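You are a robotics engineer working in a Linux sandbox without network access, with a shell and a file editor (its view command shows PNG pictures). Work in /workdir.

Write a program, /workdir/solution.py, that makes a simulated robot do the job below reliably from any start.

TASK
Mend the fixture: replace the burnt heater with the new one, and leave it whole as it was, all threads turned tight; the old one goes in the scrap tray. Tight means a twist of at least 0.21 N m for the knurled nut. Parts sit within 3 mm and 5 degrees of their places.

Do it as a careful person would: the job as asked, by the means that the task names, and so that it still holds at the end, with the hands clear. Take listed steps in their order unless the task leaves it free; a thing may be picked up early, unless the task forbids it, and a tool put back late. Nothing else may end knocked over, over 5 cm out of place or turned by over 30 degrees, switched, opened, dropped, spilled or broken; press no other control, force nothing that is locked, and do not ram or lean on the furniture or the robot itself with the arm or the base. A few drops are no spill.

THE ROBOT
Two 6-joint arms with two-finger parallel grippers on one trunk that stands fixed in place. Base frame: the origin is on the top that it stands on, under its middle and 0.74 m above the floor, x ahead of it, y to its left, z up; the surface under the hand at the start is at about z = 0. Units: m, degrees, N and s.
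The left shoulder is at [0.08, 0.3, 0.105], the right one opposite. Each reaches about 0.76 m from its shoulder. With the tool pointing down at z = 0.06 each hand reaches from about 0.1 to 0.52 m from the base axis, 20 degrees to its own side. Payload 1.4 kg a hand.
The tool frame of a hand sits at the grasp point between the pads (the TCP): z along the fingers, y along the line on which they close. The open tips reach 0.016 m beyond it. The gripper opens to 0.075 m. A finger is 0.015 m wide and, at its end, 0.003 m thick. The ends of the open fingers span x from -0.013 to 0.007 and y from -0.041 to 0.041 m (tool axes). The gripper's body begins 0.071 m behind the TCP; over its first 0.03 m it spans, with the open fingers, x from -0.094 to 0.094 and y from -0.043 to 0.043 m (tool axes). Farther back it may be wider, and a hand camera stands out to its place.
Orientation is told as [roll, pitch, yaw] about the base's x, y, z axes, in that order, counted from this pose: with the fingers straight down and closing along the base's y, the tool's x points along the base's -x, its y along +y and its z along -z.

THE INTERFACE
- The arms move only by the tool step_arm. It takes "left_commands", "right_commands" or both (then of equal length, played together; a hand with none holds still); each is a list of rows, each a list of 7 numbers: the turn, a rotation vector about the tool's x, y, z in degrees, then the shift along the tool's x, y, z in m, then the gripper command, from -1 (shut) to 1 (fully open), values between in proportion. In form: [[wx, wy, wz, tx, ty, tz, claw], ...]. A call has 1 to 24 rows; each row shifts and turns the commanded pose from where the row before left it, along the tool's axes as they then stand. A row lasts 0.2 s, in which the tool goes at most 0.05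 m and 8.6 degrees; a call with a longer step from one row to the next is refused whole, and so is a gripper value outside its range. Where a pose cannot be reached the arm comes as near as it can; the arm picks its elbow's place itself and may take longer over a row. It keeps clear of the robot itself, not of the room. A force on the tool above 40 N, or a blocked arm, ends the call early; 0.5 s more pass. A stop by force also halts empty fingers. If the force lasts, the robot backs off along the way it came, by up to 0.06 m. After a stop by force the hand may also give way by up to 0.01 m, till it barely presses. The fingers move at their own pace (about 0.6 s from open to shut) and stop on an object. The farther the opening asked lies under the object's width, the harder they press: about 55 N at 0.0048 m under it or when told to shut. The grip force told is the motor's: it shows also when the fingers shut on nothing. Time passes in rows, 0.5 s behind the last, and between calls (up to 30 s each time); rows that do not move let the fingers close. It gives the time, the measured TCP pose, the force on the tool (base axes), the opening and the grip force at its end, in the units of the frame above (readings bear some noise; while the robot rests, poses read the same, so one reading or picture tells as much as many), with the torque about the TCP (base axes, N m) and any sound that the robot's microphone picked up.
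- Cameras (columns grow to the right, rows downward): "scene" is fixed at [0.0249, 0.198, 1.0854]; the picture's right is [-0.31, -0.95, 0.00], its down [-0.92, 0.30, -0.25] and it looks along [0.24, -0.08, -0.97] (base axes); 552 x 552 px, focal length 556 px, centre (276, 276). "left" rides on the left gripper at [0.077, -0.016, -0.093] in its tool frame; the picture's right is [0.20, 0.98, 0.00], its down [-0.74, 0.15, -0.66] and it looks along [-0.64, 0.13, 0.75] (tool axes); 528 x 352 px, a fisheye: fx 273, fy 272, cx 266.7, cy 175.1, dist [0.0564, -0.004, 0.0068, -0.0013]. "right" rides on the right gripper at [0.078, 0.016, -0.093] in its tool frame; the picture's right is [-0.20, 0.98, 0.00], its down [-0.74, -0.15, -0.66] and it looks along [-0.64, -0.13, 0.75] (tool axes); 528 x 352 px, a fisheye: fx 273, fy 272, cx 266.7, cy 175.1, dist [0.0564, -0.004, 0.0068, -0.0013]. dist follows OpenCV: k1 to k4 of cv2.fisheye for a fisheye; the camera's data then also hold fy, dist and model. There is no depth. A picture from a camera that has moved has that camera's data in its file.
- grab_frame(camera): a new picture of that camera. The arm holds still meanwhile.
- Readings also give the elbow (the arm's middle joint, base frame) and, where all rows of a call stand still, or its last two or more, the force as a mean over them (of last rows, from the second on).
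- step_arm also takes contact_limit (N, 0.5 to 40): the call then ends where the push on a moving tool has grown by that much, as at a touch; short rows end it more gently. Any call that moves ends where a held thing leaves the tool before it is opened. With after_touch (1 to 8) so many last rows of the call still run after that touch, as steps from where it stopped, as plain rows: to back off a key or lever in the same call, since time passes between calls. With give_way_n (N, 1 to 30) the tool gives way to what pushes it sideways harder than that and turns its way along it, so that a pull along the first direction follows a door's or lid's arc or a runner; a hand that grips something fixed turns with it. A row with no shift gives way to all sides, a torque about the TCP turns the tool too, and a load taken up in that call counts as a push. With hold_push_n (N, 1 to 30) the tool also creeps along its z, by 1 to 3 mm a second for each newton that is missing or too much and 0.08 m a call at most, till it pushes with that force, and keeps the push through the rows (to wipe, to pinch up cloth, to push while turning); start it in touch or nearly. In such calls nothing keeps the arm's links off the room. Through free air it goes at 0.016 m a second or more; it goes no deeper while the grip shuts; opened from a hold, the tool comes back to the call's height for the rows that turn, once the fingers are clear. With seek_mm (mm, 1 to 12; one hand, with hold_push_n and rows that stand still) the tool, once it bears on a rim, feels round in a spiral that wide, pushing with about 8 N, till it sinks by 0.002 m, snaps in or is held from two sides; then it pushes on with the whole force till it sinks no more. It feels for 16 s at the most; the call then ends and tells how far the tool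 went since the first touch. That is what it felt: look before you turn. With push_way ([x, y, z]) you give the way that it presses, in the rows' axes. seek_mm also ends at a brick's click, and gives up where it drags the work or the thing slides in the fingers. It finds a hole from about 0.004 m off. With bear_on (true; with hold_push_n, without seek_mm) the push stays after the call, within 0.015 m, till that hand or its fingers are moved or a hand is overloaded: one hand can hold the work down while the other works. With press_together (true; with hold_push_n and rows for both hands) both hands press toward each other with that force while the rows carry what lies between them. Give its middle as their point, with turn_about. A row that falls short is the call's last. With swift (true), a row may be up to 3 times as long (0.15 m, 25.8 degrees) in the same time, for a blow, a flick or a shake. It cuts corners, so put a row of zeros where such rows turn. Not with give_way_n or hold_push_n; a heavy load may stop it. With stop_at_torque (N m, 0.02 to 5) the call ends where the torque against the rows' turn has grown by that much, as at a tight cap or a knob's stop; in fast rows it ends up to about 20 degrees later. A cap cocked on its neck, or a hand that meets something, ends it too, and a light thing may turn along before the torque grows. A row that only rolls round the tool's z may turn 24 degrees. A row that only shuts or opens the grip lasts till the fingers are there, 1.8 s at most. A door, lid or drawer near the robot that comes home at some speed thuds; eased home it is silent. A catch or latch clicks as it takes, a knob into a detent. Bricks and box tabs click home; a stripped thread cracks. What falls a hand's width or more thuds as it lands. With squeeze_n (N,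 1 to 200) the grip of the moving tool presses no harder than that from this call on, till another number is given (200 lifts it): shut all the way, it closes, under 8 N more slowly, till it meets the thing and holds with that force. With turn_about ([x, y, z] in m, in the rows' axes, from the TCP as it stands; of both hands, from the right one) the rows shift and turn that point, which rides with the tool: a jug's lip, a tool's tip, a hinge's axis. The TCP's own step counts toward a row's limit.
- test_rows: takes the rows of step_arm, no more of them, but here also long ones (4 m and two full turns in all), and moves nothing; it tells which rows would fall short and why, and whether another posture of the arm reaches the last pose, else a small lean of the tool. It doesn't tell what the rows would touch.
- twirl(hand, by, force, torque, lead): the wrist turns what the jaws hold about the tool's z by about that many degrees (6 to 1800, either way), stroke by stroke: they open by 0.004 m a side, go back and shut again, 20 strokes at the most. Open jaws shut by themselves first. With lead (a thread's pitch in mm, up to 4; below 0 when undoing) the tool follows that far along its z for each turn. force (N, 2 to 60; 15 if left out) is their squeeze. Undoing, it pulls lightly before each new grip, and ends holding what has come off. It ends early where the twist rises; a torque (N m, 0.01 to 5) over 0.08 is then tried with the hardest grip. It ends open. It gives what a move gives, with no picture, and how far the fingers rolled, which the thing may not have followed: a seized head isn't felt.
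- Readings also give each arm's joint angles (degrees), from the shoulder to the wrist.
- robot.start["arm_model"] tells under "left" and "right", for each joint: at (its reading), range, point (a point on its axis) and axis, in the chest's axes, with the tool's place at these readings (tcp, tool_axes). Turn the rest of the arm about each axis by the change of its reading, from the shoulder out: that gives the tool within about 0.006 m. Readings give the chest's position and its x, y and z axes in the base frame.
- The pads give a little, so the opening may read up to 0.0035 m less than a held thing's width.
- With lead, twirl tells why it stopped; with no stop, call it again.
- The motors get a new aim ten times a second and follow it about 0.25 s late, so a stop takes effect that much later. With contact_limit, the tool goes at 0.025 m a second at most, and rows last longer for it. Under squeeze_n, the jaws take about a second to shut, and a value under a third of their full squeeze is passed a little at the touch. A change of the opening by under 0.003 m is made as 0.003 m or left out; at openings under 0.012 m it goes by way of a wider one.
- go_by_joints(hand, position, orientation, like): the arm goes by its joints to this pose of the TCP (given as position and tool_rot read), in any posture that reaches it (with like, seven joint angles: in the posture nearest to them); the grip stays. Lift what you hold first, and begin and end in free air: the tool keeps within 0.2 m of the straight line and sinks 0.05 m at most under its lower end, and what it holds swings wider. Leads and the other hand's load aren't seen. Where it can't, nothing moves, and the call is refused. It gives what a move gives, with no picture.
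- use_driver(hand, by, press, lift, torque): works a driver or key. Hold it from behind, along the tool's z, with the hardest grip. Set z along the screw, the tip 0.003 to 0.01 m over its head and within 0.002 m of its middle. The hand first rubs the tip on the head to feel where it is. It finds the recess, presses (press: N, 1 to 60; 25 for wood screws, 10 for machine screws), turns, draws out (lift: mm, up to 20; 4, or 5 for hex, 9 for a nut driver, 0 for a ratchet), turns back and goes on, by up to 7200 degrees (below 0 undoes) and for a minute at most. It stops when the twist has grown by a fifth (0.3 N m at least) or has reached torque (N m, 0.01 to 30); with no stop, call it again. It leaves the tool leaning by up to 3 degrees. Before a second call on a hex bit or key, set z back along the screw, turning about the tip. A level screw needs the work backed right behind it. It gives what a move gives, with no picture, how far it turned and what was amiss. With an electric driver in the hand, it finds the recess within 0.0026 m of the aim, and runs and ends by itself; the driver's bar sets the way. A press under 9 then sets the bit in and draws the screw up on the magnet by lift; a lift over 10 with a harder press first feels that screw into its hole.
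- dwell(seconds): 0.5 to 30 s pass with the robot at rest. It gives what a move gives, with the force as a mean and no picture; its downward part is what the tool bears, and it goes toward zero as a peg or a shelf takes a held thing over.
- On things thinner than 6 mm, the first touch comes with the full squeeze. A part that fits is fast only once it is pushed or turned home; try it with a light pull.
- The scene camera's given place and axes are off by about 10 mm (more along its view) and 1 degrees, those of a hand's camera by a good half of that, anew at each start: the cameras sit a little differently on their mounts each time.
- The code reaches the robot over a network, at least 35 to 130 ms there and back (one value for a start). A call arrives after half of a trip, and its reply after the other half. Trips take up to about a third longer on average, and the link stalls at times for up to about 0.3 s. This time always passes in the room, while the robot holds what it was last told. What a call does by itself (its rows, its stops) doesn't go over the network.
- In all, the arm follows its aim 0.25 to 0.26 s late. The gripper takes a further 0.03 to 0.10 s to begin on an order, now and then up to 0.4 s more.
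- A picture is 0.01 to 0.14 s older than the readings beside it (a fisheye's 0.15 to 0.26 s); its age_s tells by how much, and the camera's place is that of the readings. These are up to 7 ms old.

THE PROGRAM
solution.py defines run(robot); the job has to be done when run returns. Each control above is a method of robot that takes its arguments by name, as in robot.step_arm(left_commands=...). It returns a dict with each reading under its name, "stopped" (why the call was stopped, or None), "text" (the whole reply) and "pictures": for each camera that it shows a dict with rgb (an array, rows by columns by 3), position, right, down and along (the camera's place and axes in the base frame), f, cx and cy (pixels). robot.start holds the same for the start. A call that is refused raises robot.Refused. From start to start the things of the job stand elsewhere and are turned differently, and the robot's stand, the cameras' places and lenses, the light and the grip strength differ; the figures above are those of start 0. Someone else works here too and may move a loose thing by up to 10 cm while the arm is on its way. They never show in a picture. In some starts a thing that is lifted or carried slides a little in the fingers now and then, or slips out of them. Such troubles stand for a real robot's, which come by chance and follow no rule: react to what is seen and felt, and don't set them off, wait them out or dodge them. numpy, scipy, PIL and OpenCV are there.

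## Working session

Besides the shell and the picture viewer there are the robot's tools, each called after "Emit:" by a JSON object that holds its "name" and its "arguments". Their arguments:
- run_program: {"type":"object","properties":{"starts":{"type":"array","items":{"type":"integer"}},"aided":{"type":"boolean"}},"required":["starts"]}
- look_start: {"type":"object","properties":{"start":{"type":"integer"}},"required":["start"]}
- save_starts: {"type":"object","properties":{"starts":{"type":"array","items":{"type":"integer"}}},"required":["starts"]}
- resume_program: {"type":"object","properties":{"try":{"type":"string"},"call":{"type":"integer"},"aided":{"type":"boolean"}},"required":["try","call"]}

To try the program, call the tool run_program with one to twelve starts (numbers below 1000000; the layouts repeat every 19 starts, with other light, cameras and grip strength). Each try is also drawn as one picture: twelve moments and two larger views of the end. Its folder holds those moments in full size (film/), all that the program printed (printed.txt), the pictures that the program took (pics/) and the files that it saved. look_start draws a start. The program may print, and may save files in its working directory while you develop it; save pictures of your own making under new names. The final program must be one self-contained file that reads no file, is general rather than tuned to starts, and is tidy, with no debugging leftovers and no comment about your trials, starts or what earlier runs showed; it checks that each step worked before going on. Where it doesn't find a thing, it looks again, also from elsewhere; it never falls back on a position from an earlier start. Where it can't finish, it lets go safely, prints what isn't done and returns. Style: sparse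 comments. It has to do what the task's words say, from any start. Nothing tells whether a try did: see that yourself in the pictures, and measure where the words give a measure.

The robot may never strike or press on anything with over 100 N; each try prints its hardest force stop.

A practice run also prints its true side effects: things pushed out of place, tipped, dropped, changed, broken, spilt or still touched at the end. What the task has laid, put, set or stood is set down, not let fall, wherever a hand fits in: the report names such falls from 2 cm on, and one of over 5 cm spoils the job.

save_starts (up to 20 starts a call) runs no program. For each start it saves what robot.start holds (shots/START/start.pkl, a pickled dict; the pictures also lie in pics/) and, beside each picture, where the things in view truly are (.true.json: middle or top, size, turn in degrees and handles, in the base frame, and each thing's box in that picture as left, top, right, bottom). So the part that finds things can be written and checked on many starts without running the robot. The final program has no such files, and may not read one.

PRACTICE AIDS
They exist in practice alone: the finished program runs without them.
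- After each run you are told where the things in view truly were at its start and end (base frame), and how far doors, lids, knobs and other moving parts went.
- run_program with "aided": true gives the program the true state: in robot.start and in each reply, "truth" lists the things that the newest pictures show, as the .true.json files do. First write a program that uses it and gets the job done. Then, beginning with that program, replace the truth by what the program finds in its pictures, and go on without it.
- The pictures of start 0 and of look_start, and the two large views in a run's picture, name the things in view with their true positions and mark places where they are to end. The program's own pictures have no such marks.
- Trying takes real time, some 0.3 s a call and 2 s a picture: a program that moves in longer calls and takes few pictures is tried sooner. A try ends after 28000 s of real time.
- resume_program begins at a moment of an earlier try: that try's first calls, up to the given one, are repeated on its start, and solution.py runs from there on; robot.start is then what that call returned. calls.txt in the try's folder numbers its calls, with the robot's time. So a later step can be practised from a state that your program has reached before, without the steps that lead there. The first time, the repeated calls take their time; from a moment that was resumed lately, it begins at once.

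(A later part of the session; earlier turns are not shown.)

```bash
cd /workdir && cat src/geo.py src/belief.py src/room.py src/main.py
```

```text
import copy
import itertools
from collections import namedtuple

import cv2
import numpy as np
from scipy.spatial import ConvexHull
from scipy.spatial.transform import Rotation

MM = 0.001
DEG = np.pi / 180
UP = np.array([0.0, 0.0, 1.0])
FLIP = np.diag([-1.0, 1.0, -1.0, 1.0])
norm = np.linalg.norm


class Mishap(Exception):
    """A step went wrong and may be tried again."""


class Trouble(Exception):
    """The job can't go on."""


# Geometry


def turn(vector):
    return cv2.Rodrigues(np.asarray(vector, float))[0]


def turn_of(matrix):
    return Rotation.from_matrix(matrix[:3, :3]).as_rotvec()


def pose(place=(0, 0, 0), axes=None, yaw=0.0):
    T = np.eye(4)
    T[:3, :3] = turn(UP * yaw) if axes is None else Rotation.from_matrix(axes).as_matrix()
    T[:3, 3] = place
    return T


def inv(T):
    back = np.eye(4)
    back[:3, :3] = T[:3, :3].T
    back[:3, 3] = -T[:3, :3].T @ T[:3, 3]
    return back


def apply(T, points):
    return np.asarray(points, float) @ T[:3, :3].T + T[:3, 3]


def nudge(change):
    T = np.eye(4)
    T[:3, :3] = turn(change[3:])
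    T[:3, 3] = change[:3]
    return T


def nudge_of(T):
    return np.r_[T[:3, 3], turn_of(T)]


def rigid_sway(lever):
    """How a point moves with a nudge about an origin that lies lever away."""
    return np.block([[np.eye(3), np.cross(np.eye(3), lever).T], [np.zeros((3, 3)), np.eye(3)]])


def raised(T, height):
    return pose(UP * height) @ T


def at_height(T, z):
    return raised(T, z - T[2, 3])


def yaw_of(T):
    return np.arctan2(-T[0, 1], T[1, 1])


def wrap(angle, period=2 * np.pi):
    return (angle + period / 2) % period - period / 2


def spread(shift, tilt):
    """A nudge's covariance from mm and degrees."""
    return np.diag(np.r_[np.ones(3) * shift * MM, np.ones(3) * tilt * DEG] ** 2)


def lattice(*axes):
    return np.stack(np.meshgrid(*axes, indexing="ij"), -1).reshape(-1, len(axes))


class Shape:
    """Edge points, with the faces that meet there, and the convex solids that can hide them."""

    def __init__(self, edges=(), solids=()):
        self.edges = np.array(edges, float).reshape(-1, 13)
        self.points, self.steps, self.face_a, self.face_b = np.split(self.edges[:, :12], 4, 1)
        self.rounded = self.edges[:, 12] > 0
        self.solids = list(solids)

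    def __add__(self, other):
        return Shape(np.r_[self.edges, other.edges], self.solids + other.solids)

    def moved(self, T):
        R = T[:3, :3].T
        edges = np.c_[apply(T, self.points), self.steps @ R, self.face_a @ R, self.face_b @ R, self.rounded]
        return Shape(edges, [(normals @ R, offsets + normals @ R @ T[:3, 3]) for normals, offsets in self.solids])

    def bulk(self, grow=0.0):
        return Shape([], [(normals, offsets + grow) for normals, offsets in self.solids])

    def depth(self, view, rays):
        """How far along each ray from the camera the shape begins; view is its pose in the camera's frame."""
        origin, local = inv(view)[:3, 3], rays @ view[:3, :3]
        nearest = np.full(len(rays), np.inf)
        for normals, offsets in self.solids:
            along = normals @ local.T
            t = (offsets - 0.2 * MM - normals @ origin)[:, None] / np.where(np.abs(along) < 1e-12, 1e-12, along)
            enter = np.where(along < 0, t, 0).max(0)
            leave = np.where(along >= 0, t, np.inf).min(0)
            nearest = np.minimum(nearest, np.where(enter < leave, enter, np.inf))
        return nearest

    def showing(self, picture, view, screen):
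        """Indices of the edge points that show; screen holds what else may hide them, in the camera's frame."""
        sight = inv(view)[:3, 3] - self.points
        a, b = (sight * self.face_a).sum(1) > 0, (sight * self.face_b).sum(1) > 0
        points = apply(view, self.points)
        index = np.flatnonzero(np.where(self.rounded, a != b, a | b) & (points[:, 2] > 0.01) & picture.inside(picture.project(points)))
        index = index[self.depth(view, points[index]) > 1]
        return index[screen.depth(np.eye(4), points[index]) > 1]


def line(a, b, face_a, face_b, rounded=False):
    a, b = np.array(a) * MM, np.array(b) * MM
    n = max(1, round(norm(b - a) / (1.5 * MM)))
    return [np.r_[a + (b - a) * (i + 0.5) / n, (b - a) / n, face_a, face_b, rounded] for i in range(n)]


def prism(corners, low, high, edges="tbs"):
    """An upright prism in mm; edges names those to look for: top, bottom, sides."""
    corners = np.asarray(corners, float)
    sides = np.roll(corners, -1, 0) - corners
    out = np.c_[sides[:, 1], -sides[:, 0], np.zeros(len(sides))] / norm(sides, axis=1)[:, None]
    rows = []
    for i, (a, b) in enumerate(zip(corners, corners + sides)):
        if "t" in edges:
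            rows += line([*a, high], [*b, high], UP, out[i])
        if "b" in edges:
            rows += line([*a, low], [*b, low], -UP, out[i])
        if "s" in edges:
            rows += line([*a, low], [*a, high], out[i - 1], out[i], len(corners) > 4)
    return Shape(rows, [(np.r_[out, [UP, -UP]], np.r_[(out[:, :2] * corners).sum(1), high, -low] * MM)])


def oblong(length, width, x=0, y=0):
    return np.array([[-1, -1], [1, -1], [1, 1], [-1, 1]]) * [length / 2, width / 2] + [x, y]


def circle(diameter, x=0):
    sides = 24 if diameter > 15 else 12
    angles = np.arange(sides) * 2 * np.pi / sides
    return np.c_[np.cos(angles), np.sin(angles)] * diameter / (1 + np.cos(np.pi / sides)) + [x, 0]


def mark(corners, z):
    """An outline on a top face."""
    return Shape([row for a, b in zip(corners, np.roll(corners, -1, 0)) for row in line([*a, z], [*b, z], UP, UP)])


def hull(corners):
    planes = np.unique(ConvexHull(np.array(corners) * MM).equations.round(7), axis=0)
    return Shape([], [(planes[:, :3], -planes[:, 3])])


# Pictures


def colours(rgb, close):
    """Masks of the colours that matter, judged against the green of the table; from afar, copper may glare."""
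    light = np.log(cv2.GaussianBlur(rgb, (0, 0), 0.6) + 8)
    red, blue, level = light[..., 0] - light[..., 1], light[..., 2] - light[..., 1], light.mean(2)
    green = (red < -0.1) & (blue < -0.03) & (level > 3.2)
    r, b, usual = (np.median(x[green]) if green.mean() > 0.02 else other for x, other in ((red, -0.28), (blue, -0.24), (level, 4.5)))
    table = (red < 0.4 * r) & (blue < 0.3 * b) & (level > usual - 1.1)
    copper = (red < 0.9) & (red > r + 0.47 if close else (red > 0.04) & (level > usual - 1))
    warm = (blue - red < b - r - 0.65) | (red > r + 0.55)
    return {
        "table": table,
        "any": ~table,
        "white": ~table & ~warm & (level > usual),
        "pale": ~warm,
        "warm": warm | (not close) & copper,
        "bare": cv2.erode(cv2.medianBlur(table.astype(np.uint8), 5), np.ones((3, 3), np.uint8)) > 0,
        "blue": (blue > b + 0.35) & (red < -0.15),
        "red": red > 0.55,
        "copper": copper,
        "dark": ~table & (level < usual - 0.15),
        "grey": ~table & (red < 0.4) & (blue < 0.25),
    }


class Picture:
    def __init__(self, data):
        self.rgb = data["rgb"]
        self.pose = pose(data["position"], np.c_[data["right"], data["down"], data["along"]])
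        self.focal = np.array([data["f"], data.get("fy", data["f"])])
        self.centre = np.array([data["cx"], data["cy"]]) - 0.5
        self.dist = data["dist"] if data.get("model") == "fisheye" else None
        self.size = np.array(self.rgb.shape[1::-1])
        self.soft = cv2.GaussianBlur(self.rgb.astype(np.float32), (0, 0), 0.5)
        self.slope = [cv2.Scharr(self.soft, -1, *d) / 32 for d in ((1, 0), (0, 1))]
        self.level = cv2.GaussianBlur(self.soft.mean(2), (0, 0), 2) + 30
        self.fields, self.colours = {}, colours(self.soft, self.dist is not None)

    def bend(self, angle):
        a, k = angle * angle, self.dist
        return angle * (1 + a * (k[0] + a * (k[1] + a * (k[2] + a * k[3]))))

    def project(self, points):
        xy, z = points[..., :2], points[..., 2:]
        if self.dist is None:
            return xy / np.maximum(z, 1e-3) * self.focal + self.centre
        r = np.hypot(xy[..., :1], xy[..., 1:]) + 1e-12
        return xy / r * self.bend(np.minimum(np.arctan2(r, z), 1.6)) * self.focal + self.centre

    def inside(self, pixels, margin=3):
        return ((pixels > margin) & (pixels < self.size - 1 - margin)).all(-1)

    def nearest(self, pixels):
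        at = np.clip(np.rint(pixels), 0, self.size - 1).astype(int)
        return at[..., 1], at[..., 0]

    def shows(self, colour, points):
        pixels = self.project(points)
        return self.colours[colour][self.nearest(pixels)] & self.inside(pixels, 0)

    def sample(self, image, pixels):
        p = pixels.astype(np.float32)
        return cv2.remap(image, p[..., 0], p[..., 1], cv2.INTER_LINEAR, borderMode=cv2.BORDER_REPLICATE)

    def outline(self, points, steps):
        """Pixels, normals and weights of edge points given in the camera's frame."""
        pixels = self.project(points)
        way = self.project(points + steps) - pixels
        length = np.hypot(way[..., 0], way[..., 1]) + 1e-9
        return pixels, way[..., ::-1] * [1, -1] / length[..., None], np.minimum(length, 4) / 4

    def field(self, reach):
        """Edge strength for eight directions, smeared over some pixels."""
        if reach not in self.fields:
            gx, gy = self.slope
            xx, xy, yy = (cv2.GaussianBlur((a * b).sum(2), (0, 0), 0.8) for a, b in ((gx, gx), (gx, gy), (gy, gy)))
            angle = 0.5 * np.arctan2(2 * xy, xx - yy)
            contrast = np.maximum(np.hypot(xx - yy, 2 * xy) ** 0.5 - 1.5, 0) / self.level
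            strength = contrast**2 / (contrast**2 + 0.08**2)
            disc = cv2.getStructuringElement(cv2.MORPH_ELLIPSE, (reach // 2 * 2 + 1,) * 2)
            layers = [cv2.dilate(strength * np.cos(angle - k * np.pi / 8) ** 16, disc) for k in range(8)]
            layers = np.array([cv2.GaussianBlur(layer, (0, 0), reach / 2.5) for layer in layers])
            self.fields[reach] = layers - 0.6 * layers.mean(0)
        return self.fields[reach]

    def support(self, points, steps, reach):
        """How well each of many sets of edge points lies on edges."""
        pixels, normals, _ = self.outline(points, steps)
        way = np.rint(np.arctan2(normals[..., 1], normals[..., 0]) * 8 / np.pi).astype(int) % 8
        return np.where(self.inside(pixels), self.field(reach)[(way, *self.nearest(pixels))], 0.1).mean(-1)

    def edges_near(self, pixels, normals, reach):
        """Offsets and strengths (0 to 1) of the best few edges across each point."""
        spots = pixels[:, None] + np.arange(-reach - 1, reach + 2)[:, None] * normals[:, None]
        gx, gy = (self.sample(g, spots) for g in self.slope)
        nx, ny = normals[:, 0, None, None], normals[:, 1, None, None]
        across = norm(gx * nx + gy * ny, axis=2)
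        along = norm(gx * ny - gy * nx, axis=2)
        a, b, c = across[:, :-2], across[:, 1:-1], across[:, 2:]
        contrast = (np.maximum(across - 1.5 * along - 1, 0) / self.sample(self.level, spots))[:, 1:-1]
        strength = np.where((b >= a) & (b > c) & self.inside(spots[:, 1:-1], 1), contrast**2 / (contrast**2 + 0.07**2), 0)
        offsets = np.arange(-reach, reach + 1) + np.clip((a - c) / np.minimum(2 * (a + c - 2 * b), -1e-6), -0.5, 0.5)
        best = np.argsort(-strength, 1)[:, :5]
        return np.take_along_axis(offsets, best, 1), np.take_along_axis(strength, best, 1)


# A shape in a picture; screen is what may hide it, frame what its pose is told in, both in the camera's frame
Sight = namedtuple("Sight", "picture shape screen frame", defaults=(Shape(), np.eye(4)))


class Fit:
    """A shape's edges fitted to one or more sights.

    guess is the expected pose, slack its covariance as a nudge;
    found is the share that shows of the edges which fix the shape along its x, or along its y if that is less.
    """

    def __init__(self, sights, guess, slack, view, reaches):
        self.view, self.found, self.length, self.info = view, 0.0, 0.0, np.zeros((6, 6))
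        prior = np.linalg.inv(slack)
        for reach in reaches:
            parts = [part for part in (self.measure(*sight, reach) for sight in sights) if part]
            if not parts:
                return
            J, offsets, strength, weight = map(np.concatenate, zip(*parts))
            off = nudge_of(inv(guess) @ self.view)
            change = np.zeros(6)
            for width in np.geomspace(reach / 2, max(0.6, reach / 6), 6):
                match = strength * np.exp(-0.5 * ((offsets - (J @ change)[:, None]) / width) ** 2)
                share = match / (match.sum(1, keepdims=True) + 0.15) * weight[:, None] / (3 * width**2)
                info = J.T @ (J * share.sum(1)[:, None])
                change = np.linalg.solve(info + prior, J.T @ (share * offsets).sum(1) - prior @ off)
            self.view = self.view @ nudge(change)
        found = (strength * np.exp(-0.5 * (offsets - (J @ change)[:, None]) ** 2)).max(1)
        bearing = weight[:, None] * (J[:, :2] ** 2 / (J[:, :3] ** 2).sum(1, keepdims=True) + 0.02)
        self.length, self.found, self.info = weight.sum(), min(found @ bearing / bearing.sum(0)), info

    def measure(self, picture, shape, screen, frame, reach):
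        view = frame @ self.view
        index = shape.showing(picture, view, screen)
        if len(index) < 8:
            return None
        axes, local = view[:3, :3].T, shape.points[index]
        points = apply(view, local)
        pixels, normals, weight = picture.outline(points, shape.steps[index] @ axes)
        pull = np.stack([((picture.project(points + 1e-5 * axis) - pixels) * normals).sum(1) for axis in axes], 1) / 1e-5
        return np.c_[pull, np.cross(local, pull)], *picture.edges_near(pixels, normals, reach), weight


def scatter(view, changes, points, steps):
    """Points and their steps for many nudges of a pose."""
    axes = (view[:3, :3] @ Rotation.from_rotvec(changes[:, 3:]).as_matrix()).transpose(0, 2, 1)
    return points @ axes + apply(view, changes[:, None, :3]), steps @ axes


def match(sights, guess, slack):
    """The best fit among poses drawn from the slack, narrowing down in rounds."""
    random = np.random.default_rng(0)
    sets = []
    for picture, shape, screen, frame in sights:
        index = shape.showing(picture, frame @ guess, screen)
        if len(index) >= 8:
            index = random.permutation(index)[: 160 // len(sights)]
            sets.append((picture, frame @ guess, shape.points[index], shape.steps[index]))
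    fits = [Fit(sights, guess, slack, guess, (4, 3, 2))]
    if not sets:
        return fits[0]
    root = np.linalg.cholesky(slack)
    picture, view, points, steps = sets[0]
    moved = picture.project(scatter(view, root.T, points, steps)[0]) - picture.project(apply(view, points))
    stray = np.sqrt(np.square(moved).sum(0).mean())
    draws = random.normal(size=(int(np.clip(6 * stray**2, 200, 4000)), 6)) * 1.2
    for reach in (r for r in (9, 5, 3) if r < 2 * stray):
        score = np.mean([picture.support(*scatter(view, draws @ root.T, *edges), reach) for picture, view, *edges in sets], 0)
        best = draws[np.argsort(0.002 * (draws**2).sum(1) - score)[:12]]
        fits.append(Fit(sights, guess, slack, guess @ nudge(root @ best[0]), (reach, 3, 2)))
        draws = np.r_[best, np.repeat(best, 50, 0) + random.normal(size=(600, 6)) * min(0.6, 0.6 * reach / stray)]
    return max(fits, key=lambda fit: fit.found * fit.length**0.5)


def likeliest(sights, options, margin):
    """The best match for any (guess, slack); a later one has to be better by the margin."""
    fits = [match(sights, *option) for option in options]
    return fits[np.argmax([fit.found - margin * i for i, fit in enumerate(fits)])]
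# What is where

DRIFT_SPREAD = np.array([0.12, 0.12, 0.15, 0.2, 0.2, 0.2]) * DEG
ARM_SPREAD = np.r_[np.array([2, 1.5, 2, 2.5, 2.5, 2.5]) * DEG, DRIFT_SPREAD, np.array([6, 6, 3]) * MM, np.array([1.5, 1.5, 0.1]) * DEG, [1.5 * MM] * 3]
SCENE_SPREAD = np.r_[np.array([12, 12, 18]) * MM, [1.2 * DEG] * 3]
PLAY = np.array([0.1, 0.03, 0.05, 0.1, 0.15, 0.15]) * DEG


class Overview:
    name, load = "scene", None

    def __init__(self, robot):
        self.robot, self.pose = robot, Picture(robot.start["pictures"]["scene"]).pose

    def camera(self):
        return self.pose

    def sway(self, point):
        return rigid_sway(point - self.pose[:3, 3])

    def correct(self, change):
        self.pose = pose(self.pose[:3, 3] + change[:3], turn(change[3:]) @ self.pose[:3, :3])

    def grab(self):
        return Picture(self.robot.grab_frame(camera="scene")["pictures"]["scene"])


class Belief:
    """A Kalman filter over the errors of the cameras' poses and the places of resting things."""

    def __init__(self):
        self.slots, self.cov = {}, np.zeros((0, 0))

    def reset(self, owner, spreads):
        if owner not in self.slots:
            self.slots[owner] = len(self.cov) + np.arange(len(spreads))
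            self.cov = np.pad(self.cov, (0, len(spreads)))
        slot = self.slots[owner]
        self.cov[slot, :] = self.cov[:, slot] = 0
        self.cov[slot, slot] = np.square(spreads)

    def doubt(self, thing, shift, angle):
        slot = self.slots[thing]
        self.cov[slot, slot] += np.square([shift * MM, shift * MM, angle * DEG])

    def age(self, arm):
        """Lets go of what was known of an arm's passing errors as it moves."""
        slot, keep = self.slots[arm][6:12], np.exp(-norm(arm.moved) / (60 * DEG))
        self.cov[slot, :] *= keep
        self.cov[:, slot] *= keep
        self.cov[slot, slot] += (1 - keep**2) * DRIFT_SPREAD**2 + PLAY**2 * np.minimum(arm.moved / (0.3 * DEG), 1)
        arm.drift, arm.moved = arm.drift * keep, np.zeros(6)

    def expect(self, eye, thing):
        """The thing's pose in the camera's frame, its covariance, and how it hangs on the unknowns."""
        H = np.zeros((6, len(self.cov)))
        H[:, self.slots[eye]] = -np.kron(np.eye(2), thing.pose[:3, :3].T) @ eye.sway(thing.pose[:3, 3])
        H[[0, 1, 5], self.slots[thing]] = 1
        return inv(eye.camera()) @ thing.pose, H @ self.cov @ H.T + spread(0.2, 0.1), H

    def vagueness(self, arm, thing):
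        """How well the fingers' place is known against a thing."""
        _, slack, _ = self.expect(arm, thing)
        lever = rigid_sway((inv(thing.pose) @ arm.tool())[:3, 3])[:3]
        return np.trace(lever @ slack @ lever.T) ** 0.5

    def update(self, eye, thing, fit):
        total = np.zeros(len(self.cov))
        for _ in range(3):
            guess, slack, H = self.expect(eye, thing)
            gain = self.cov @ H.T @ np.linalg.inv(slack)
            change = gain @ (nudge_of(inv(guess) @ fit.view) + H @ total) - total
            total += change
            for owner, slot in self.slots.items():
                owner.correct(change[slot])
        self.cov -= gain @ (slack - np.linalg.inv(np.linalg.inv(slack) + fit.info)) @ gain.T
        self.cov = (self.cov + self.cov.T) / 2
# Where there is room

CELL, CORNER, CELLS = 0.005, np.array([-0.1, -0.85]), np.array([160, 340])
LEVELS = np.array([0, 12, 25, 40, 60, 85, 115, 150, 200]) * MM
AMPLE = 0.025
REACH = 0.425


def cell_of(points):
    at = np.clip(np.rint((points[..., :2] - CORNER) / CELL).astype(int), 0, CELLS - 1)
    return at[..., 0], at[..., 1]


def underside(gap):
    """Points on the lower side of the hand, in the tool's frame."""
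    points = [*lattice(np.linspace(-94, 100, 9), [-45, 0, 45], [-71]), *lattice([-69, -30, 7], [-65, 65], [-57])]
    for z, far, out in ((16, -8, 3), (3, -18, 5), (-10, -29, 8), (-30, -46, 16), (-49, -63, 24)):
        points += [*lattice(np.linspace(far, 6, 3), np.array([-1, 1]) * (gap / MM / 2 + out), [z])]
    return np.array(points) * MM


def leaning(part, angle):
    """The pose of a tool that grips a part aslant, in the part's frame."""
    return pose(UP * part.size / 2, turn([0, angle, 0])) @ pose(UP * 0.018) @ FLIP


class Room:
    """How high anything may stand on each patch: no higher than the lowest line of sight to bare table."""

    def __init__(self):
        self.cells = np.c_[lattice(*map(np.arange, CELLS)) * CELL + CORNER, np.zeros(CELLS.prod())]
        self.top = np.ones(len(self.cells))
        self.distances = None

    def carve(self, picture, camera):
        for level in LEVELS[LEVELS < camera[2, 3] - 0.04]:
            unsure = np.flatnonzero(self.top > level)
            self.top[unsure[picture.shows("bare", apply(inv(camera), self.cells[unsure] + UP * level))]] = level

    def block(self, place):
        self.top[norm(self.cells - place, axis=1) < 0.04] = 0.06

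    def seen_bare(self, spots):
        return self.top.reshape(CELLS)[cell_of(spots)] == 0

    def chart(self, standing, ignored=()):
        """Works out the distances to obstacles; known things are given as (shape, pose)."""
        top, known, sky = self.top.copy(), np.zeros(len(self.top)), pose(-UP * 100)
        for shapes, counts in ((standing, 1), (ignored, 0)):
            for shape, T in shapes:
                near = np.flatnonzero(norm(self.cells[:, :2] - T[:2, 3], axis=1) < 0.17)
                rays = apply(sky, self.cells[near])
                top[near[shape.bulk(0.018).depth(sky @ T, rays) < 2]] = 0
                known[near] = np.maximum(known[near], counts * 100 * (1 - shape.bulk(0.002).depth(sky @ T, rays).clip(0, 1)))
        top = np.maximum(top, known).reshape(CELLS)
        self.distances = np.array([cv2.distanceTransform((top <= level).astype(np.uint8), cv2.DIST_L2, 5) for level in LEVELS]) * CELL - CELL / 2

    def clearance(self, points):
        """The least sideways distance of each set of points from anything that reaches up to them."""
        level = np.searchsorted(LEVELS, points[..., 2] - 0.006).clip(1) - 1
        return self.distances[(level, *cell_of(points))].min(-1)

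    def ease(self, arm, places, yaw, gap):
        """How easily the upright hand works at each place, in metres of spare room."""
        offset = places[:, :2] - arm.base
        distance, bearing = norm(offset, axis=1), np.arctan2(offset[:, 1], offset[:, 0])
        roll = np.abs(wrap(yaw - bearing))
        room = self.clearance(places[:, None] + apply(pose(yaw=yaw) @ FLIP, underside(gap)))
        strain = 0.15 * (distance - 0.36).clip(0) + 0.4 * (0.21 - distance).clip(0) + 0.002 * roll**2 + 0.002 * bearing**4
        return np.where((roll < 108 * DEG) & (distance > 0.155) & (distance < 0.45), room.clip(max=AMPLE) - strain, -np.inf)

    def spots(self, arm, part, other, shared):
        """Tool poses that set the held part down in the clear, best first; shared ones suit the other arm too."""
        places = np.c_[lattice(np.arange(0.06, 0.5, 0.01), np.arange(-0.72, 0.72, 0.01)), np.full(44 * 144, part.grasp)]
        for user in (arm, other) if shared else (arm,):
            places = places[norm(places[:, :2] - user.base, axis=1) < REACH - 0.012]
        foot = lattice(np.linspace(-0.5, 0.5, 9), [-0.5, 0, 0.5], [0]) * part.size - UP * part.grasp
        tall = self.clearance(places[:, None] + UP * 0.14) - 0.1
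        cost = 0.02 * norm(places[:, :2] - arm.tool()[:2, 3], axis=1) + 0.1 * (0.26 - norm(places[:, :2] - arm.base, axis=1)).clip(0)
        if not shared:
            cost += 0.1 * (0.45 - norm(places[:, :2] - other.base, axis=1)).clip(0, 0.08)
        gap, yaws, scores = part.size[1] + 0.02, np.arange(24) * 15 * DEG, []
        for yaw in yaws:
            around = self.clearance(places[:, None] + foot @ turn(UP * yaw).T) - 0.02
            score = self.ease(arm, places, yaw, gap) + np.minimum(np.minimum(around, tall) - AMPLE, 0) - cost
            if shared:
                score += np.max([self.ease(other, places, yaw + k * part.period, gap) for k in range(4)], 0)
            scores.append(np.where(around > -0.012, score, -np.inf))
        scores = np.array(scores)
        for index in np.argsort(-scores, None)[:200]:
            which, where = np.unravel_index(index, scores.shape)
            if scores[which, where] > -np.inf:
                yield pose(places[where], yaw=yaws[which]) @ FLIP

    def leaning_spot(self, arm, part):
        """The place for a part where the hand has most room to lean over it either way."""
        hand = np.concatenate([underside(part.size[1] + 0.02) - UP * back for back in (0, 0.05, 0.1, 0.17)])
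        sweep = [apply(leaning(part, angle), hand) for angle in np.linspace(-1, 1, 5) * np.pi / 4]
        sweep = np.concatenate([*sweep, lattice([-1, 0, 1], [-1, 0, 1], [0]) * part.size / 2])
        stands = lattice(np.arange(-90, 91, 3) * DEG, np.arange(0.25, 0.35, 0.015), [0], np.array([-85, -72, 72, 85]) * DEG)
        places = [arm.upright(*stand) @ FLIP for stand in stands]
        room = np.array([self.clearance(apply(place, sweep)) for place in places])
        best = np.argmax(room.clip(max=AMPLE) - 0.001 * stands[:, 0] ** 4)
        if room[best] < 0:
            raise Trouble(f"there is no room to stand the {part.name} up")
        return places[best]
def run(robot):
    job = Job(robot)
    steps = job.steps()
    try:
        while steps:
            job.persist(*steps[0][1:])
            steps.pop(0)
        print("The fixture is mended.")
    except (Trouble, robot.Refused) as trouble:
        print(f"Stopped: {trouble}. Not done: {', '.join(step[0] for step in steps)}.")
        try:
            job.recover()
            job.persist(job.retire)
        except (Mishap, Trouble, robot.Refused) as trouble:
            print(f"The hands aren't clear: {trouble}.")
```

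```bash
cd /workdir && cat src/arm.py devtop.py exp41.py build.py
```

```text
# Arms

TRAVEL = 0.16
WIDEST = 0.075
LIMIT_MARGIN = 1.7 * DEG
FRICTION = np.array([0.3, 0.2, 0.92, 0.68, 0.7, 0.52]) * DEG
SAG = np.array([0, -0.17, -0.15, 0, 0, 0]) * DEG
BACKLASH = np.array([0.18, 0.05, 0.04, 0.1, 0.13, 0.09]) * DEG
JERK = 0.12 * DEG
SUBSETS = [list(s) for n in range(1, 7) for s in itertools.combinations(range(6), n)]


def fingers(gap, eye_y):
    """The fingers' outline and bulk in the tool's frame, for a camera at that y."""
    shape = prism(oblong(76, 130, -31), -120, -57, "")
    for side in (-1, 1):
        def spot(x, y, z):
            return [x, side * (y + gap / MM / 2), z]

        near = [1, 0, 0]
        edges = line(spot(5.6, 3.2, 14.7), spot(5.6, 7.4, -9.2), near, near) + line(spot(5.6, 8.5, -12.4), spot(5.6, 22.9, -47.3), near, near)
        if gap / 2 - side * eye_y > 0.012:
            edges += line(spot(-9.8, -0.2, 11.9), spot(-44.6, 1.8, -27.4), near, near) + line(spot(4.9, 0.3, 16.4), spot(-7.2, -0.3, 14.2), near, near)
        shape += Shape(edges)
        slices = [[spot(x, y, z) for x in (5.6, far) for y in (0, out)] for z, far, out in ((16, -8, 3), (-10.5, -29, 7.7), (-49, -63, 23.7), (-90, -63, 25))]
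        shape += hull(slices[0] + slices[1]) + hull(slices[1] + slices[2] + slices[3])
    return shape


class Arm:
    """Moves one arm in joint space, making up for its friction and for the errors of its readings."""

    def __init__(self, robot, side):
        start = robot.start
        model = start["arm_model"][side]
        chest = pose(start["chest position"], np.transpose(start["chest axes"]))
        self.robot, self.name = robot, side
        self.used = [i for i, axis in enumerate(model["axis"]) if norm(axis) > 0.5]
        self.zero = np.array(model["at"])[self.used] * DEG
        self.low, self.high = np.array(model["range"])[self.used].T * DEG + [[LIMIT_MARGIN], [-LIMIT_MARGIN]]
        self.pivots = apply(chest, model["point"])[self.used]
        axes = np.array(model["axis"])[self.used] @ chest[:3, :3].T
        self.axes = axes / norm(axes, axis=1)[:, None]
        self.rest = chest @ pose(model["tcp"], np.transpose(model["tool_axes"]))
        self.base = self.pivots[0, :2]
        self.offset, self.drift, self.stand, self.wrist = np.zeros(6), np.zeros(6), np.eye(4), np.eye(4)
        self.q, self.moved = self.zero, np.zeros(6)
        self.motor = self.aim = self.q
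        self.stickiness, self.last_way = np.full(6, 0.92), np.zeros(6)
        self.opening, self.gap, self.twist = WIDEST, start[side + "_finger_gap"], 0.0
        self.mount = self.told_mount = inv(self.rest) @ Picture(start["pictures"][side]).pose
        self.load, self.ready, self.out, self.knocks = None, False, False, 0
        self.inward = -np.sign(self.base[1])
        self.corridor = np.clip(self.polar(self.rest)[1] - 0.07, 0.175, 0.27)

    def chain(self, q):
        """The tool's pose, and each joint's pivot and axis."""
        T, pivots, axes = np.eye(4), [], []
        for pivot, axis, angle in zip(self.pivots, self.axes, q - self.zero):
            pivots.append(T[:3, :3] @ pivot + T[:3, 3])
            axes.append(T[:3, :3] @ axis)
            R = turn(axis * angle)
            T[:3, 3] += T[:3, :3] @ (pivot - R @ pivot)
            T[:3, :3] = T[:3, :3] @ R
        return T @ self.rest, np.array(pivots), np.array(axes)

    def invert(self, goal, q, low=-np.inf, high=np.inf):
        """Joint angles for a pose of the chain; at a joint's limit the tool leans."""
        weight = np.array([1, 1, 1, 0.01, 0.01, 0.01])
        for _ in range(40):
            T, pivots, axes = self.chain(q)
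            miss = weight * np.r_[goal[:3, 3] - T[:3, 3], turn_of(goal @ inv(T))]
            J = (weight * np.c_[np.cross(axes, T[:3, 3] - pivots), axes]).T
            step, free = np.zeros(6), np.ones(6, bool)
            for _ in range(3):
                A = J[:, free]
                step[free] = np.linalg.solve(A.T @ A + 1e-7 * np.eye(free.sum()), A.T @ (miss - J[:, ~free] @ step[~free]))
                step *= min(1, 0.3 / max(np.abs(step).max(), 1e-9))
                allowed = np.clip(q + step, low, high) - q
                blocked = np.abs(allowed - step) > 1e-9
                step, free = allowed, free & ~blocked
                if not blocked.any() or not free.any():
                    break
            q = q + step
            if np.abs(step).max() < 1e-5:
                break
        return q

    def solve(self, goal, q):
        """Joint readings for a true pose."""
        error = self.offset + self.drift
        return self.invert(inv(self.stand) @ goal @ inv(self.wrist), q + error, self.low + error, self.high + error) - error

    def tool(self, q=None):
        return self.stand @ self.chain((self.q if q is None else q) + self.offset + self.drift)[0] @ self.wrist

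    def lean(self, goal):
        """By what angle the tool would miss an upright pose."""
        bearing, distance, z, roll = self.polar(goal)
        q = self.zero
        for share in (0.5, 1):
            q = self.solve(self.upright(bearing * share, distance, z, roll * share), q)
        shift, spin = np.split(nudge_of(inv(goal) @ self.tool(q)), 2)
        return norm(spin) + norm(shift) / 0.05

    def camera(self):
        return self.tool() @ self.mount

    def sway(self, point):
        """How a point that rides on the camera moves with each unknown."""
        T, pivots, axes = self.chain(self.q + self.offset + self.drift)
        axes = axes @ self.stand[:3, :3].T
        joints = np.c_[np.cross(axes, point - apply(self.stand, pivots)), axes].T
        return np.c_[joints, joints, rigid_sway(point - [*self.base, 0]), np.r_[(self.stand @ T)[:3, :3], np.zeros((3, 3))]]

    def correct(self, change):
        offset, drift, stand, wrist = np.split(change, [6, 12, 18])
        foot = pose([*self.base, 0])
        self.offset, self.drift = self.offset + offset, self.drift + drift
        self.stand, self.wrist = foot @ nudge(stand) @ inv(foot) @ self.stand, self.wrist @ pose(wrist)

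    def polar(self, T):
        """Bearing and distance from the arm's base, height, and the tool's yaw from that bearing."""
        x, y = T[:2, 3] - self.base
        bearing = np.arctan2(y, x)
        return np.array([bearing, np.hypot(x, y), T[2, 3], wrap(yaw_of(T) - bearing)])

    def upright(self, bearing, distance, z, roll):
        return pose([*(self.base + distance * np.array([np.cos(bearing), np.sin(bearing)])), z], yaw=bearing + roll) @ FLIP

    def note(self, told, seed):
        """Takes in a reading of the tool's pose; each link trails its motor by the backlash."""
        self.motor = self.invert(told, seed)
        q = np.clip(self.q, self.motor - BACKLASH, self.motor + BACKLASH)
        self.moved, self.q = self.moved + np.abs(q - self.q), q

    def band(self, q):
        """How far each joint's aim has to lead its motor before that moves."""
        return self.stickiness * (FRICTION + np.eye(6)[1] * 2.9 * DEG * self.polar(self.chain(q)[0])[1])

    def send(self, aims, hold=2, swift=False):
        """Plays joint aims as rows."""
        rows, last, claw = [], self.chain(self.aim)[0], 2 * self.opening / WIDEST - 1
        for aim in aims:
            T = self.chain(aim)[0]
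            shift, spin = np.split(nudge_of(inv(last) @ T), 2)
            n = int(max(norm(spin) / ((20 if swift else 8.3) * DEG), norm(shift) / 0.048)) + 1
            rows += [np.r_[spin / n / DEG, shift / n @ turn(spin * i / n), claw] for i in range(n)]
            last, self.aim, self.last_way = T, aim, np.zeros(6)
        rows += [np.r_[np.zeros(6), claw]] * hold
        for chunk in np.array_split(np.array(rows), (len(rows) + 23) // 24):
            reply = self.robot.step_arm(**{self.name + "_commands": chunk.tolist()}, swift=swift)
            axes = Rotation.from_euler("xyz", reply[self.name + "_tool_rot"], degrees=True).as_matrix()
            self.note(pose(reply[self.name + "_position"], axes) @ FLIP, np.array(reply[self.name + "_joint angles"])[self.used] * DEG)
            self.gap, self.twist = reply[self.name + "_finger_gap"], reply[self.name + "_torque"][2]
            if reply["stopped"] or "out of reach" in reply["text"]:
                self.aim = self.motor
                self.knocks += "force" in (reply["stopped"] or "")
                if self.knocks > 3:
                    self.knocks = 0
                    raise Trouble(f"the {self.name} hand keeps meeting something")
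                raise Mishap(reply["stopped"] or "out of reach")

    def follow(self, path, free=True, gentle=False, swift=False):
        """Follows joint angles. In free air, where the motors come to rest tells their friction and where their aim is."""
        before, lag_before, way_before = self.motor, self.aim - self.motor - SAG, self.last_way
        anchor, aim, way, aims = self.q, self.aim, np.zeros(6), []
        for q in path:
            moves = np.abs(q - anchor) > 0.06 * DEG
            now = np.where(moves, np.sign(q - anchor), way)
            self.q, way = np.where(now != way, anchor, self.q), now
            lead = way * (self.band(q) + BACKLASH) + SAG
            if gentle and not aims:
                aims.append(np.where(moves, anchor + lead, aim))
            aim, anchor = np.where(moves, q + lead, aim), np.where(moves, q, anchor)
            aims.append(aim)
        self.send(aims, swift=swift)
        if free:
            band, lag = self.band(self.q), self.aim - self.motor - SAG
            slid = (way != 0) & (np.abs(self.motor - before) > 0.08 * DEG)
            if norm(self.motor - before) < 3 * DEG:
                ratio = np.clip(way * (lag - lag_before) / (2 * band), 0.7, 1.3)
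                self.stickiness = np.clip(self.stickiness * np.where(slid & (way == -way_before), ratio**0.2, 1), 0.6, 1.4)
            self.last_way, most = way * slid, 0.25 * DEG + 0.1 * norm(self.motor - before)
            self.aim = self.aim + np.clip(np.where(slid, 0.7 * (way * band - lag), np.clip(lag, -1.2 * band, 1.2 * band) - lag), -most, most)

    def trace(self, goals):
        path = [self.q]
        for goal in goals:
            path.append(self.solve(goal, path[-1]))
        return path[1:]

    def move(self, goal, step=0.025, free=True):
        """Goes in a straight line, slowing at the end."""
        start = self.tool()
        change = nudge_of(inv(start) @ goal)
        n = int(max(norm(change[:3]) / step, norm(change[3:]) / (7.5 * DEG))) + 1
        shares = [*np.arange(1, n) / n, 1 - 0.3 / n, 1]
        self.follow(self.trace(start @ nudge(change * s) for s in shares), free, gentle=step < 0.015)

    def swing(self, goal):
        """Goes round the base to an upright pose, drawn in if the way is long."""
        stops = [self.polar(self.tool()), self.polar(goal)]
        if abs(stops[1][0] - stops[0][0]) > 15 * DEG:
            stops[1:1] = [np.minimum(stop, [np.inf, self.corridor, np.inf, np.inf]) for stop in stops]
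        path = stops[:1]
        for start, end in zip(stops, stops[1:]):
            bearing, distance, z, roll = end - start
            n = max(norm([bearing * end[1], distance, z]) / 0.035, abs(bearing + roll) / (7.8 * DEG), abs(roll) / (12 * DEG))
            path += list(np.linspace(start, end, int(np.ceil(n)) + 1)[1:])
        path.insert(-1, 0.3 * path[-2:][0] + 0.7 * path[-1])
        self.follow(self.trace(self.upright(*stop) for stop in path[1:]))

    def roll(self, place, roll, rise=0.0, free=True):
        """Turns the upright tool about the plumb line through a place."""
        start = self.polar(place)
        start[3] = self.polar(self.tool())[3]
        change = np.array([0, 0, rise, roll - start[3]])
        n = int(abs(change[3]) / (15 * DEG)) + 1
        shares = [0.3 / n, *np.arange(1, n) / n, 1 - 0.3 / n, 1]
        self.follow(self.trace(self.upright(*(start + change * s)) for s in shares), free, swift=True)

    def settle(self, goal, tolerance=0.3 * MM, weight=(1, 1, 0.5, 0.03, 0.03, 0.03)):
        """Trims the pose with those joints whose jerks cost the least."""
        goal = self.tool(self.solve(goal, self.q))
        for _ in range(4):
            T = self.tool()
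            miss = np.r_[goal[:3, 3] - T[:3, 3], turn_of(goal @ inv(T))] * weight
            J = self.sway(T[:3, 3])[:, :6] * np.array(weight)[:, None]
            jerks = (JERK * norm(J, axis=0)) ** 2
            best, least = None, miss @ miss - (0.1 * MM) ** 2
            for subset in SUBSETS:
                change = np.zeros(6)
                change[subset] = np.linalg.lstsq(J[:, subset], miss, rcond=None)[0]
                change = np.clip(self.q + change, np.minimum(self.low, self.q), np.maximum(self.high, self.q)) - self.q
                cost = norm(miss - J @ change) ** 2 + 0.5 * jerks[subset].sum()
                if cost < least:
                    best, least = change, cost
            if best is None or norm(miss) < tolerance:
                break
            self.follow([self.q + best], gentle=True)

    def relax(self):
        self.send([self.motor + SAG])

    def grip(self, opening):
        self.opening = min(opening, WIDEST)
        self.send([], hold=1)

    def holds(self, part):
        return -0.007 < self.gap - part.size[1] < 0.004

    def grab(self):
        picture = Picture(self.robot.grab_frame(camera=self.name)["pictures"][self.name])
        self.note(picture.pose @ inv(self.told_mount), self.motor)
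        return picture

    def find_mount(self):
        """Finds where the camera really sits from how it sees the fingers."""
        sights = []
        for opening in (0.015, 0.03, 0.055, WIDEST):
            self.grip(opening)
            sights.append((self.grab(), self.gap))
        mount = self.told_mount
        for slack in (spread(7, 0.6), spread(1.5, 0.6)):
            shapes = [Sight(picture, Shape(fingers(gap, mount[1, 3]).edges)) for picture, gap in sights]
            fit = match(shapes, pose(inv(mount)[:3, 3], self.told_mount[:3, :3].T), slack)
            mount = inv(fit.view)
        if fit.found > 0.6:
            self.mount = mount
        return fit.found > 0.6
import pickle, time, sys, base64, zlib, io, traceback
np.set_printoptions(linewidth=200, suppress=True, precision=1)
LOG = []
TRACE = open('trace.txt', 'w', buffering=1)
_print = print
def print(*a, **k):
    _print(*a, **k, file=TRACE)
    if str(a[0]).startswith(('Trying', '  !', '  ~', 'Stopped', 'calls')): _print(*a, **k)
class Spy:
    def __init__(s, robot):
        s.r = robot; s.n = 0; s.start = robot.start; s.Refused = robot.Refused; s.last = robot.start; s.truth = robot.start.get('truth'); s.watch = 0
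    def __getattr__(s, k):
        if k.startswith('__'): raise AttributeError(k)
        f = getattr(s.r, k)
        def g(**kw):
            out = f(**kw); s.n += 1
            if 't' in out: s.last = out
            LOG.append(('call', s.n, k, kw, {a: b for a, b in out.items() if a != 'pictures'}))
            if k == 'grab_frame':
                s.pic = out['pictures'][kw['camera']]; s.truth = out.get('truth')
                LOG.append(('raw', s.n, kw['camera'], s.pic))
            if k == 'grab_frame' and s.watch:
                s.watch -= 1; print('  ! truth', [(t['name'], t.get('centre'), t['yaw'], t.get('tilt')) for t in s.truth or [] if any(w in t['name'] for w in s.what)])
            if 'left the tool' in (out.get('stopped') or ''):
                s.what = [a.load.name for a in s.job.arms if a.load]; s.watch = 1 if s.what else 0
                print('  ! at', [(a.load.name, out[a.name + '_position']) for a in s.job.arms if a.load])
            if out.get('stopped') or 'out of reach' in out['text']: print('  !', s.n, k, out.get('stopped'), [l[:200] for l in out['text'].split('\n') if 'reach' in l])
            for l in out['text'].split('\n'):
                if 'sound' in l or 'heard' in l: print('  ~', s.n, l[:200])
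            return out
        return g
CLASSES = {c.__name__: c for c in (Shape, Arm, Thing, Heater, Overview, Belief, Room, Job)}
class Out(pickle.Pickler):
    def persistent_id(s, o):
        if isinstance(o, Spy): return 'robot'
        if isinstance(o, type) and CLASSES.get(o.__name__) is o: return o.__name__
    def reducer_override(s, o):
        if CLASSES.get(type(o).__name__) is type(o): return object.__new__, (type(o),), {k: (None if k == 'distances' else v) for k, v in o.__dict__.items()}
        return NotImplemented
class In(pickle.Unpickler):
    def persistent_load(s, i): return R if i == 'robot' else CLASSES[i]
def checkpoint(job, name, extra=None):
    b = io.BytesIO(); Out(b).dump((job, R.n, name, extra)); open(f'ck_{name}_{R.n}.bin', 'wb').write(zlib.compress(b.getvalue()))
def traced(cls, name, show):
    f = getattr(cls, name)
    def g(*a, **k):
        before = show(*a, **k)
        if before is not None and not hasattr(before, 'send'): print(R.n, '%.0fs' % R.last['t'], before); return f(*a, **k)
        if before is None: return f(*a, **k)
        next(before); out = f(*a, **k)
        try: before.send(out)
        except StopIteration: pass
        return out
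    setattr(cls, name, g)
FITS = []
_match = match
def match(*a):
    f = _match(*a); FITS.append(f); del FITS[:-10]; return f
LIKES = []
_search = search
def search(sight, camera, thing, spots):
    r = _search(sight, camera, thing, spots); LIKES.append('%d:%.2f' % (thing.lie, r[0]))
    LOG.append(('search', R.n, thing.name, dict(lie=thing.lie, like=r[0], place=r[1], camera=camera, screen=sight.screen.solids, spots=spots.astype(np.float16), truth=R.truth)))
    return r
def rel(job, eye, thing): return inv(thing.pose) @ (eye.tool() if eye in job.arms else eye.camera())
def s_observe(job, eye, picture, thing):
    before = rel(job, eye, thing); seen = yield
    f = FITS[-1]; after = rel(job, eye, thing)
    print('   ', R.n, eye.name[0], thing.name, 'seen' if seen else 'NOT SEEN', '%.2f/%d' % (f.found, f.length), ('lie %d livery %.2f' % (thing.lie, livery(Sight(picture, Shape(), job.screen(eye, thing)), thing, f.view)) if thing.patches else ''), 'd', (after - before)[:3, 3] / MM, turn_of(after @ inv(before)) / DEG, 'at', after[:3, 3] / MM, 'v %.1f' % (job.belief.vagueness(eye, thing) / MM) if eye in job.arms else '')
    LOG.append(('fit', R.n, thing.name, dict(lie=thing.lie, view=f.view, info=f.info, found=f.found, camera=eye.camera(), pose=thing.pose, seated=[(p.name, p.sits) for p in job.seated], gap=getattr(eye, 'gap', 0), mount=getattr(eye, 'mount', None), q=getattr(eye, 'q', None), load=eye.load and (eye.load.name, eye.load.hold), truth=R.truth)))
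def s_discover(job, eye, picture, thing):
    ok = yield
    print('   ', R.n, eye.name[0], 'search', thing.name, (thing.pose[:2, 3] / MM, round(yaw_of(thing.pose) / DEG)) if ok else 'NONE', 'lie', thing.lie, 'likes', LIKES); LIKES.clear()
def s_hold(job, arm, picture):
    before = arm.load.hold if arm.load.first_hold is None else arm.load.first_hold; yield
    h = arm.load.hold; f = max(FITS[-2:], key=lambda f: f.found)
    print('   ', R.n, 'hold %.2f %.2f/%d' % (FITS[-2].found, FITS[-1].found, f.length), h[:3, 3] / MM, 'slid', (h - before)[:3, 3] / MM, turn_of(h @ inv(before)) / DEG)
    LOG.append(('hold', R.n, arm.load.name, dict(view=inv(arm.mount) @ h, found=f.found, gap=arm.gap, mount=arm.mount, first=before)))
def s_perch(job, arm, part):
    ok = yield
    print('  ! PERCHED', R.n, part.name, ok, '%.2f' % max(f.found for f in FITS[-5:]), nudge_of(inv(part.seat) @ part.sits) / np.r_[[MM] * 3, [DEG] * 3], [(t['centre'], t['yaw'], t['tilt']) for t in R.truth or [] if part.name in t['name']])
_rummage = rummage
def rummage(sights, part, guess):
    f = _rummage(sights, part, guess)
    LOG.append(('rummage', R.n, part.name, dict(sights=[(dict(rgb=s.picture.rgb), s.screen.solids, s.frame) for s in sights], guess=guess, view=f.view, found=f.found, truth=R.truth, fixture=R.job.fixture.pose)))
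    return f
traced(Cell, 'perched', s_perch)
def s_seat(job, arm, part):
    f = yield; s = f.view
    print('   ', R.n, 'SEAT', part.name, ['%.2f/%d' % (f.found, f.length) for f in FITS[-2:]], nudge_of(inv(part.seat) @ s) / np.r_[[MM] * 3, [DEG] * 3], 'expected rise %.1f' % (part.rise() / MM), [(t['centre'], t['yaw'], t['tilt']) for t in R.truth or [] if part.name in t['name']])
    LOG.append(('hold', R.n, part.name, dict(view=inv(arm.camera()) @ job.fixture.pose @ s, found=0, gap=arm.gap, mount=arm.mount)))
def s_mount(arm):
    ok = yield
    print('   ', R.n, 'mount', ok, '%.2f' % FITS[-1].found, nudge_of(arm.mount @ inv(arm.told_mount)) / np.r_[[MM] * 3, [DEG] * 3])
def s_move(arm, goal, step=0.025, **o):
    yield
    if o.get('free') is False: print('   ', R.n, 'contact move err', (arm.tool() - goal)[:3, 3] / MM, turn_of(arm.tool() @ inv(goal)) / DEG, 'z %.1f' % (arm.tool()[2, 3] / MM))
def s_settle(arm, goal, *a, **o):
    n = R.n; yield
    print('   ', R.n, 'settled in', R.n - n, (arm.tool() - goal)[:3, 3] / MM, turn_of(arm.tool() @ inv(goal)) / DEG)
def s_roll(arm, place, roll, *a, **o):
    yield
    if o.get('free') is False: print('   ', R.n, 'rolled to %.1f' % (arm.polar(arm.tool())[3] / DEG), 'lag %.2f' % ((arm.aim - arm.motor)[5] / DEG), (arm.tool() - place)[:3, 3] / MM, 'Tz', R.last[arm.name + '_torque'][2], 'gap', arm.gap)
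traced(Cell, 'observe', s_observe); traced(Cell, 'discover', s_discover); traced(Cell, 'check_hold', s_hold); traced(Arm, 'find_mount', s_mount)
traced(Cell, 'check_seat', s_seat); traced(Arm, 'move', s_move); traced(Arm, 'settle', s_settle); traced(Arm, 'roll', s_roll)
traced(Job, 'unscrew', lambda j, a, p: f'UNSCREW {a.name}'); traced(Job, 'run_down', lambda j, a, p: f'RUN DOWN {a.name} {p.rise()/MM:.1f}')
traced(Handler, 'pick', lambda j, a, p, h=None: f'TAKE {p.name} {a.name} lie {p.lie} slant {h is not None}')
traced(Job, 'set_down', lambda j, a, p: f'SET DOWN {a.load.name} {p[:3,3]/MM} {yaw_of(p)/DEG:.0f}')
traced(Job, 'insert', lambda j, a: f'INSERT {a.load.name}')
traced(Job, 'let_go', lambda j, a, *r: f'LET GO {a.load.name}')
def run(robot):
    global R
    R = Spy(robot); t0 = time.time()
    try:
        if RESUME: job, R.n, name, extra = In(io.BytesIO(zlib.decompress(base64.b64decode(RESUME)))).load()
        else: job, name = Job(R), None
        for p in (*job.nuts, job.bar, job.sink, job.old, job.new): p.__dict__.setdefault('fitted', p in job.seated); p.__dict__.setdefault('first_hold', p.hold)
        for p in (*job.nuts, job.bar, job.sink, job.old, job.new, job.fixture, job.tray): p.__dict__.setdefault('sure', p.pose is not None)
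        for a in job.arms:
            for k, v in dict(stickiness=np.full(6, 0.92), last_way=np.zeros(6), corridor=0.25, knocks=0).items(): a.__dict__.setdefault(k, v)
        R.job = job; work(job, name)
    except Exception as e: traceback.print_exc(file=TRACE); print('Stopped', repr(e))
    finally:
        print('calls', R.n, 'sim', R.last['t'], 'real %.0f' % (time.time() - t0))
        pickle.dump(LOG, open('log.pkl', 'wb'))
def work(job, name):
    for i, step in list(enumerate(job.steps()))[int(name or 0):]:
        checkpoint(job, str(i)); print('STEP', i, step[0])
        job.persist(*step[1:])
def truth_of(job, name):
    t = []
    for cam in ('scene', 'left', 'right'):
        R.grab_frame(camera=cam); t += [t for t in R.truth if name in t['name']]
        if t: break
    return [(x['centre'], x['yaw'], x['tilt']) for x in t[:1]]
DROPS = {'burnt heater': 1, 'new heater': 1}
_swing = Arm.swing
def swing(arm, goal):
    part = arm.load
    if part is None or not DROPS.get(part.name): return _swing(arm, goal)
    DROPS[part.name] -= 1
    rnd = np.random.default_rng(int(abs(arm.tool()[0, 3]) * 1e7))
    a, b = arm.polar(arm.tool()), arm.polar(goal); mid = a + (b - a) * rnd.uniform(0.1, 0.9)
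    mid[1] = min(mid[1], arm.corridor) if abs(a[0] - b[0]) > 15 * DEG else mid[1]
    _swing(arm, arm.upright(*mid))
    arm.move(raised(arm.tool(), -0.01) @ pose(axes=turn([rnd.uniform(-8, 8) * DEG, rnd.uniform(-35, -15) * DEG, 0])))
    arm.grip(WIDEST)
    print('  ~ dropped', R.n, part.name, 'from', arm.tool()[:2, 3] / MM, truth_of(R.job, part.name))
    raise Mishap('test drop')
Arm.swing = swing
def work(job, name):
    for i, step in list(enumerate(job.steps()))[int(name or 0):7]:
        checkpoint(job, str(i)); print('STEP', i, step[0])
        job.persist(*step[1:])
    print('  ~ end', truth_of(job, 'new heater'), truth_of(job, 'burnt heater'))
"""build.py [--resume RUN STEP] files... : dev build; build.py --final"""
import sys,base64,zlib
parts='geo arm parts belief find room cell job'.split()
src='\n\n'.join(open(f'src/{p}.py').read() for p in parts)
args=sys.argv[1:]
if args[:1]==['--final']: src+='\n\n'+open('src/main.py').read();args=[]
elif args[:1]==['--resume']:
    import glob
    f=glob.glob(f'runs/{args[1]}/ck_{args[2]}_*.bin')[0];print('resume at call',f.split('_')[-1][:-4])
    src+='\n\nRESUME=%r\n'%base64.b64encode(open(f,'rb').read()).decode();args=args[3:]
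else: src+='\n\nRESUME=None\n'
for f in args: src+='\n\n'+open(f).read()
open('solution.py','w').write(src)
```

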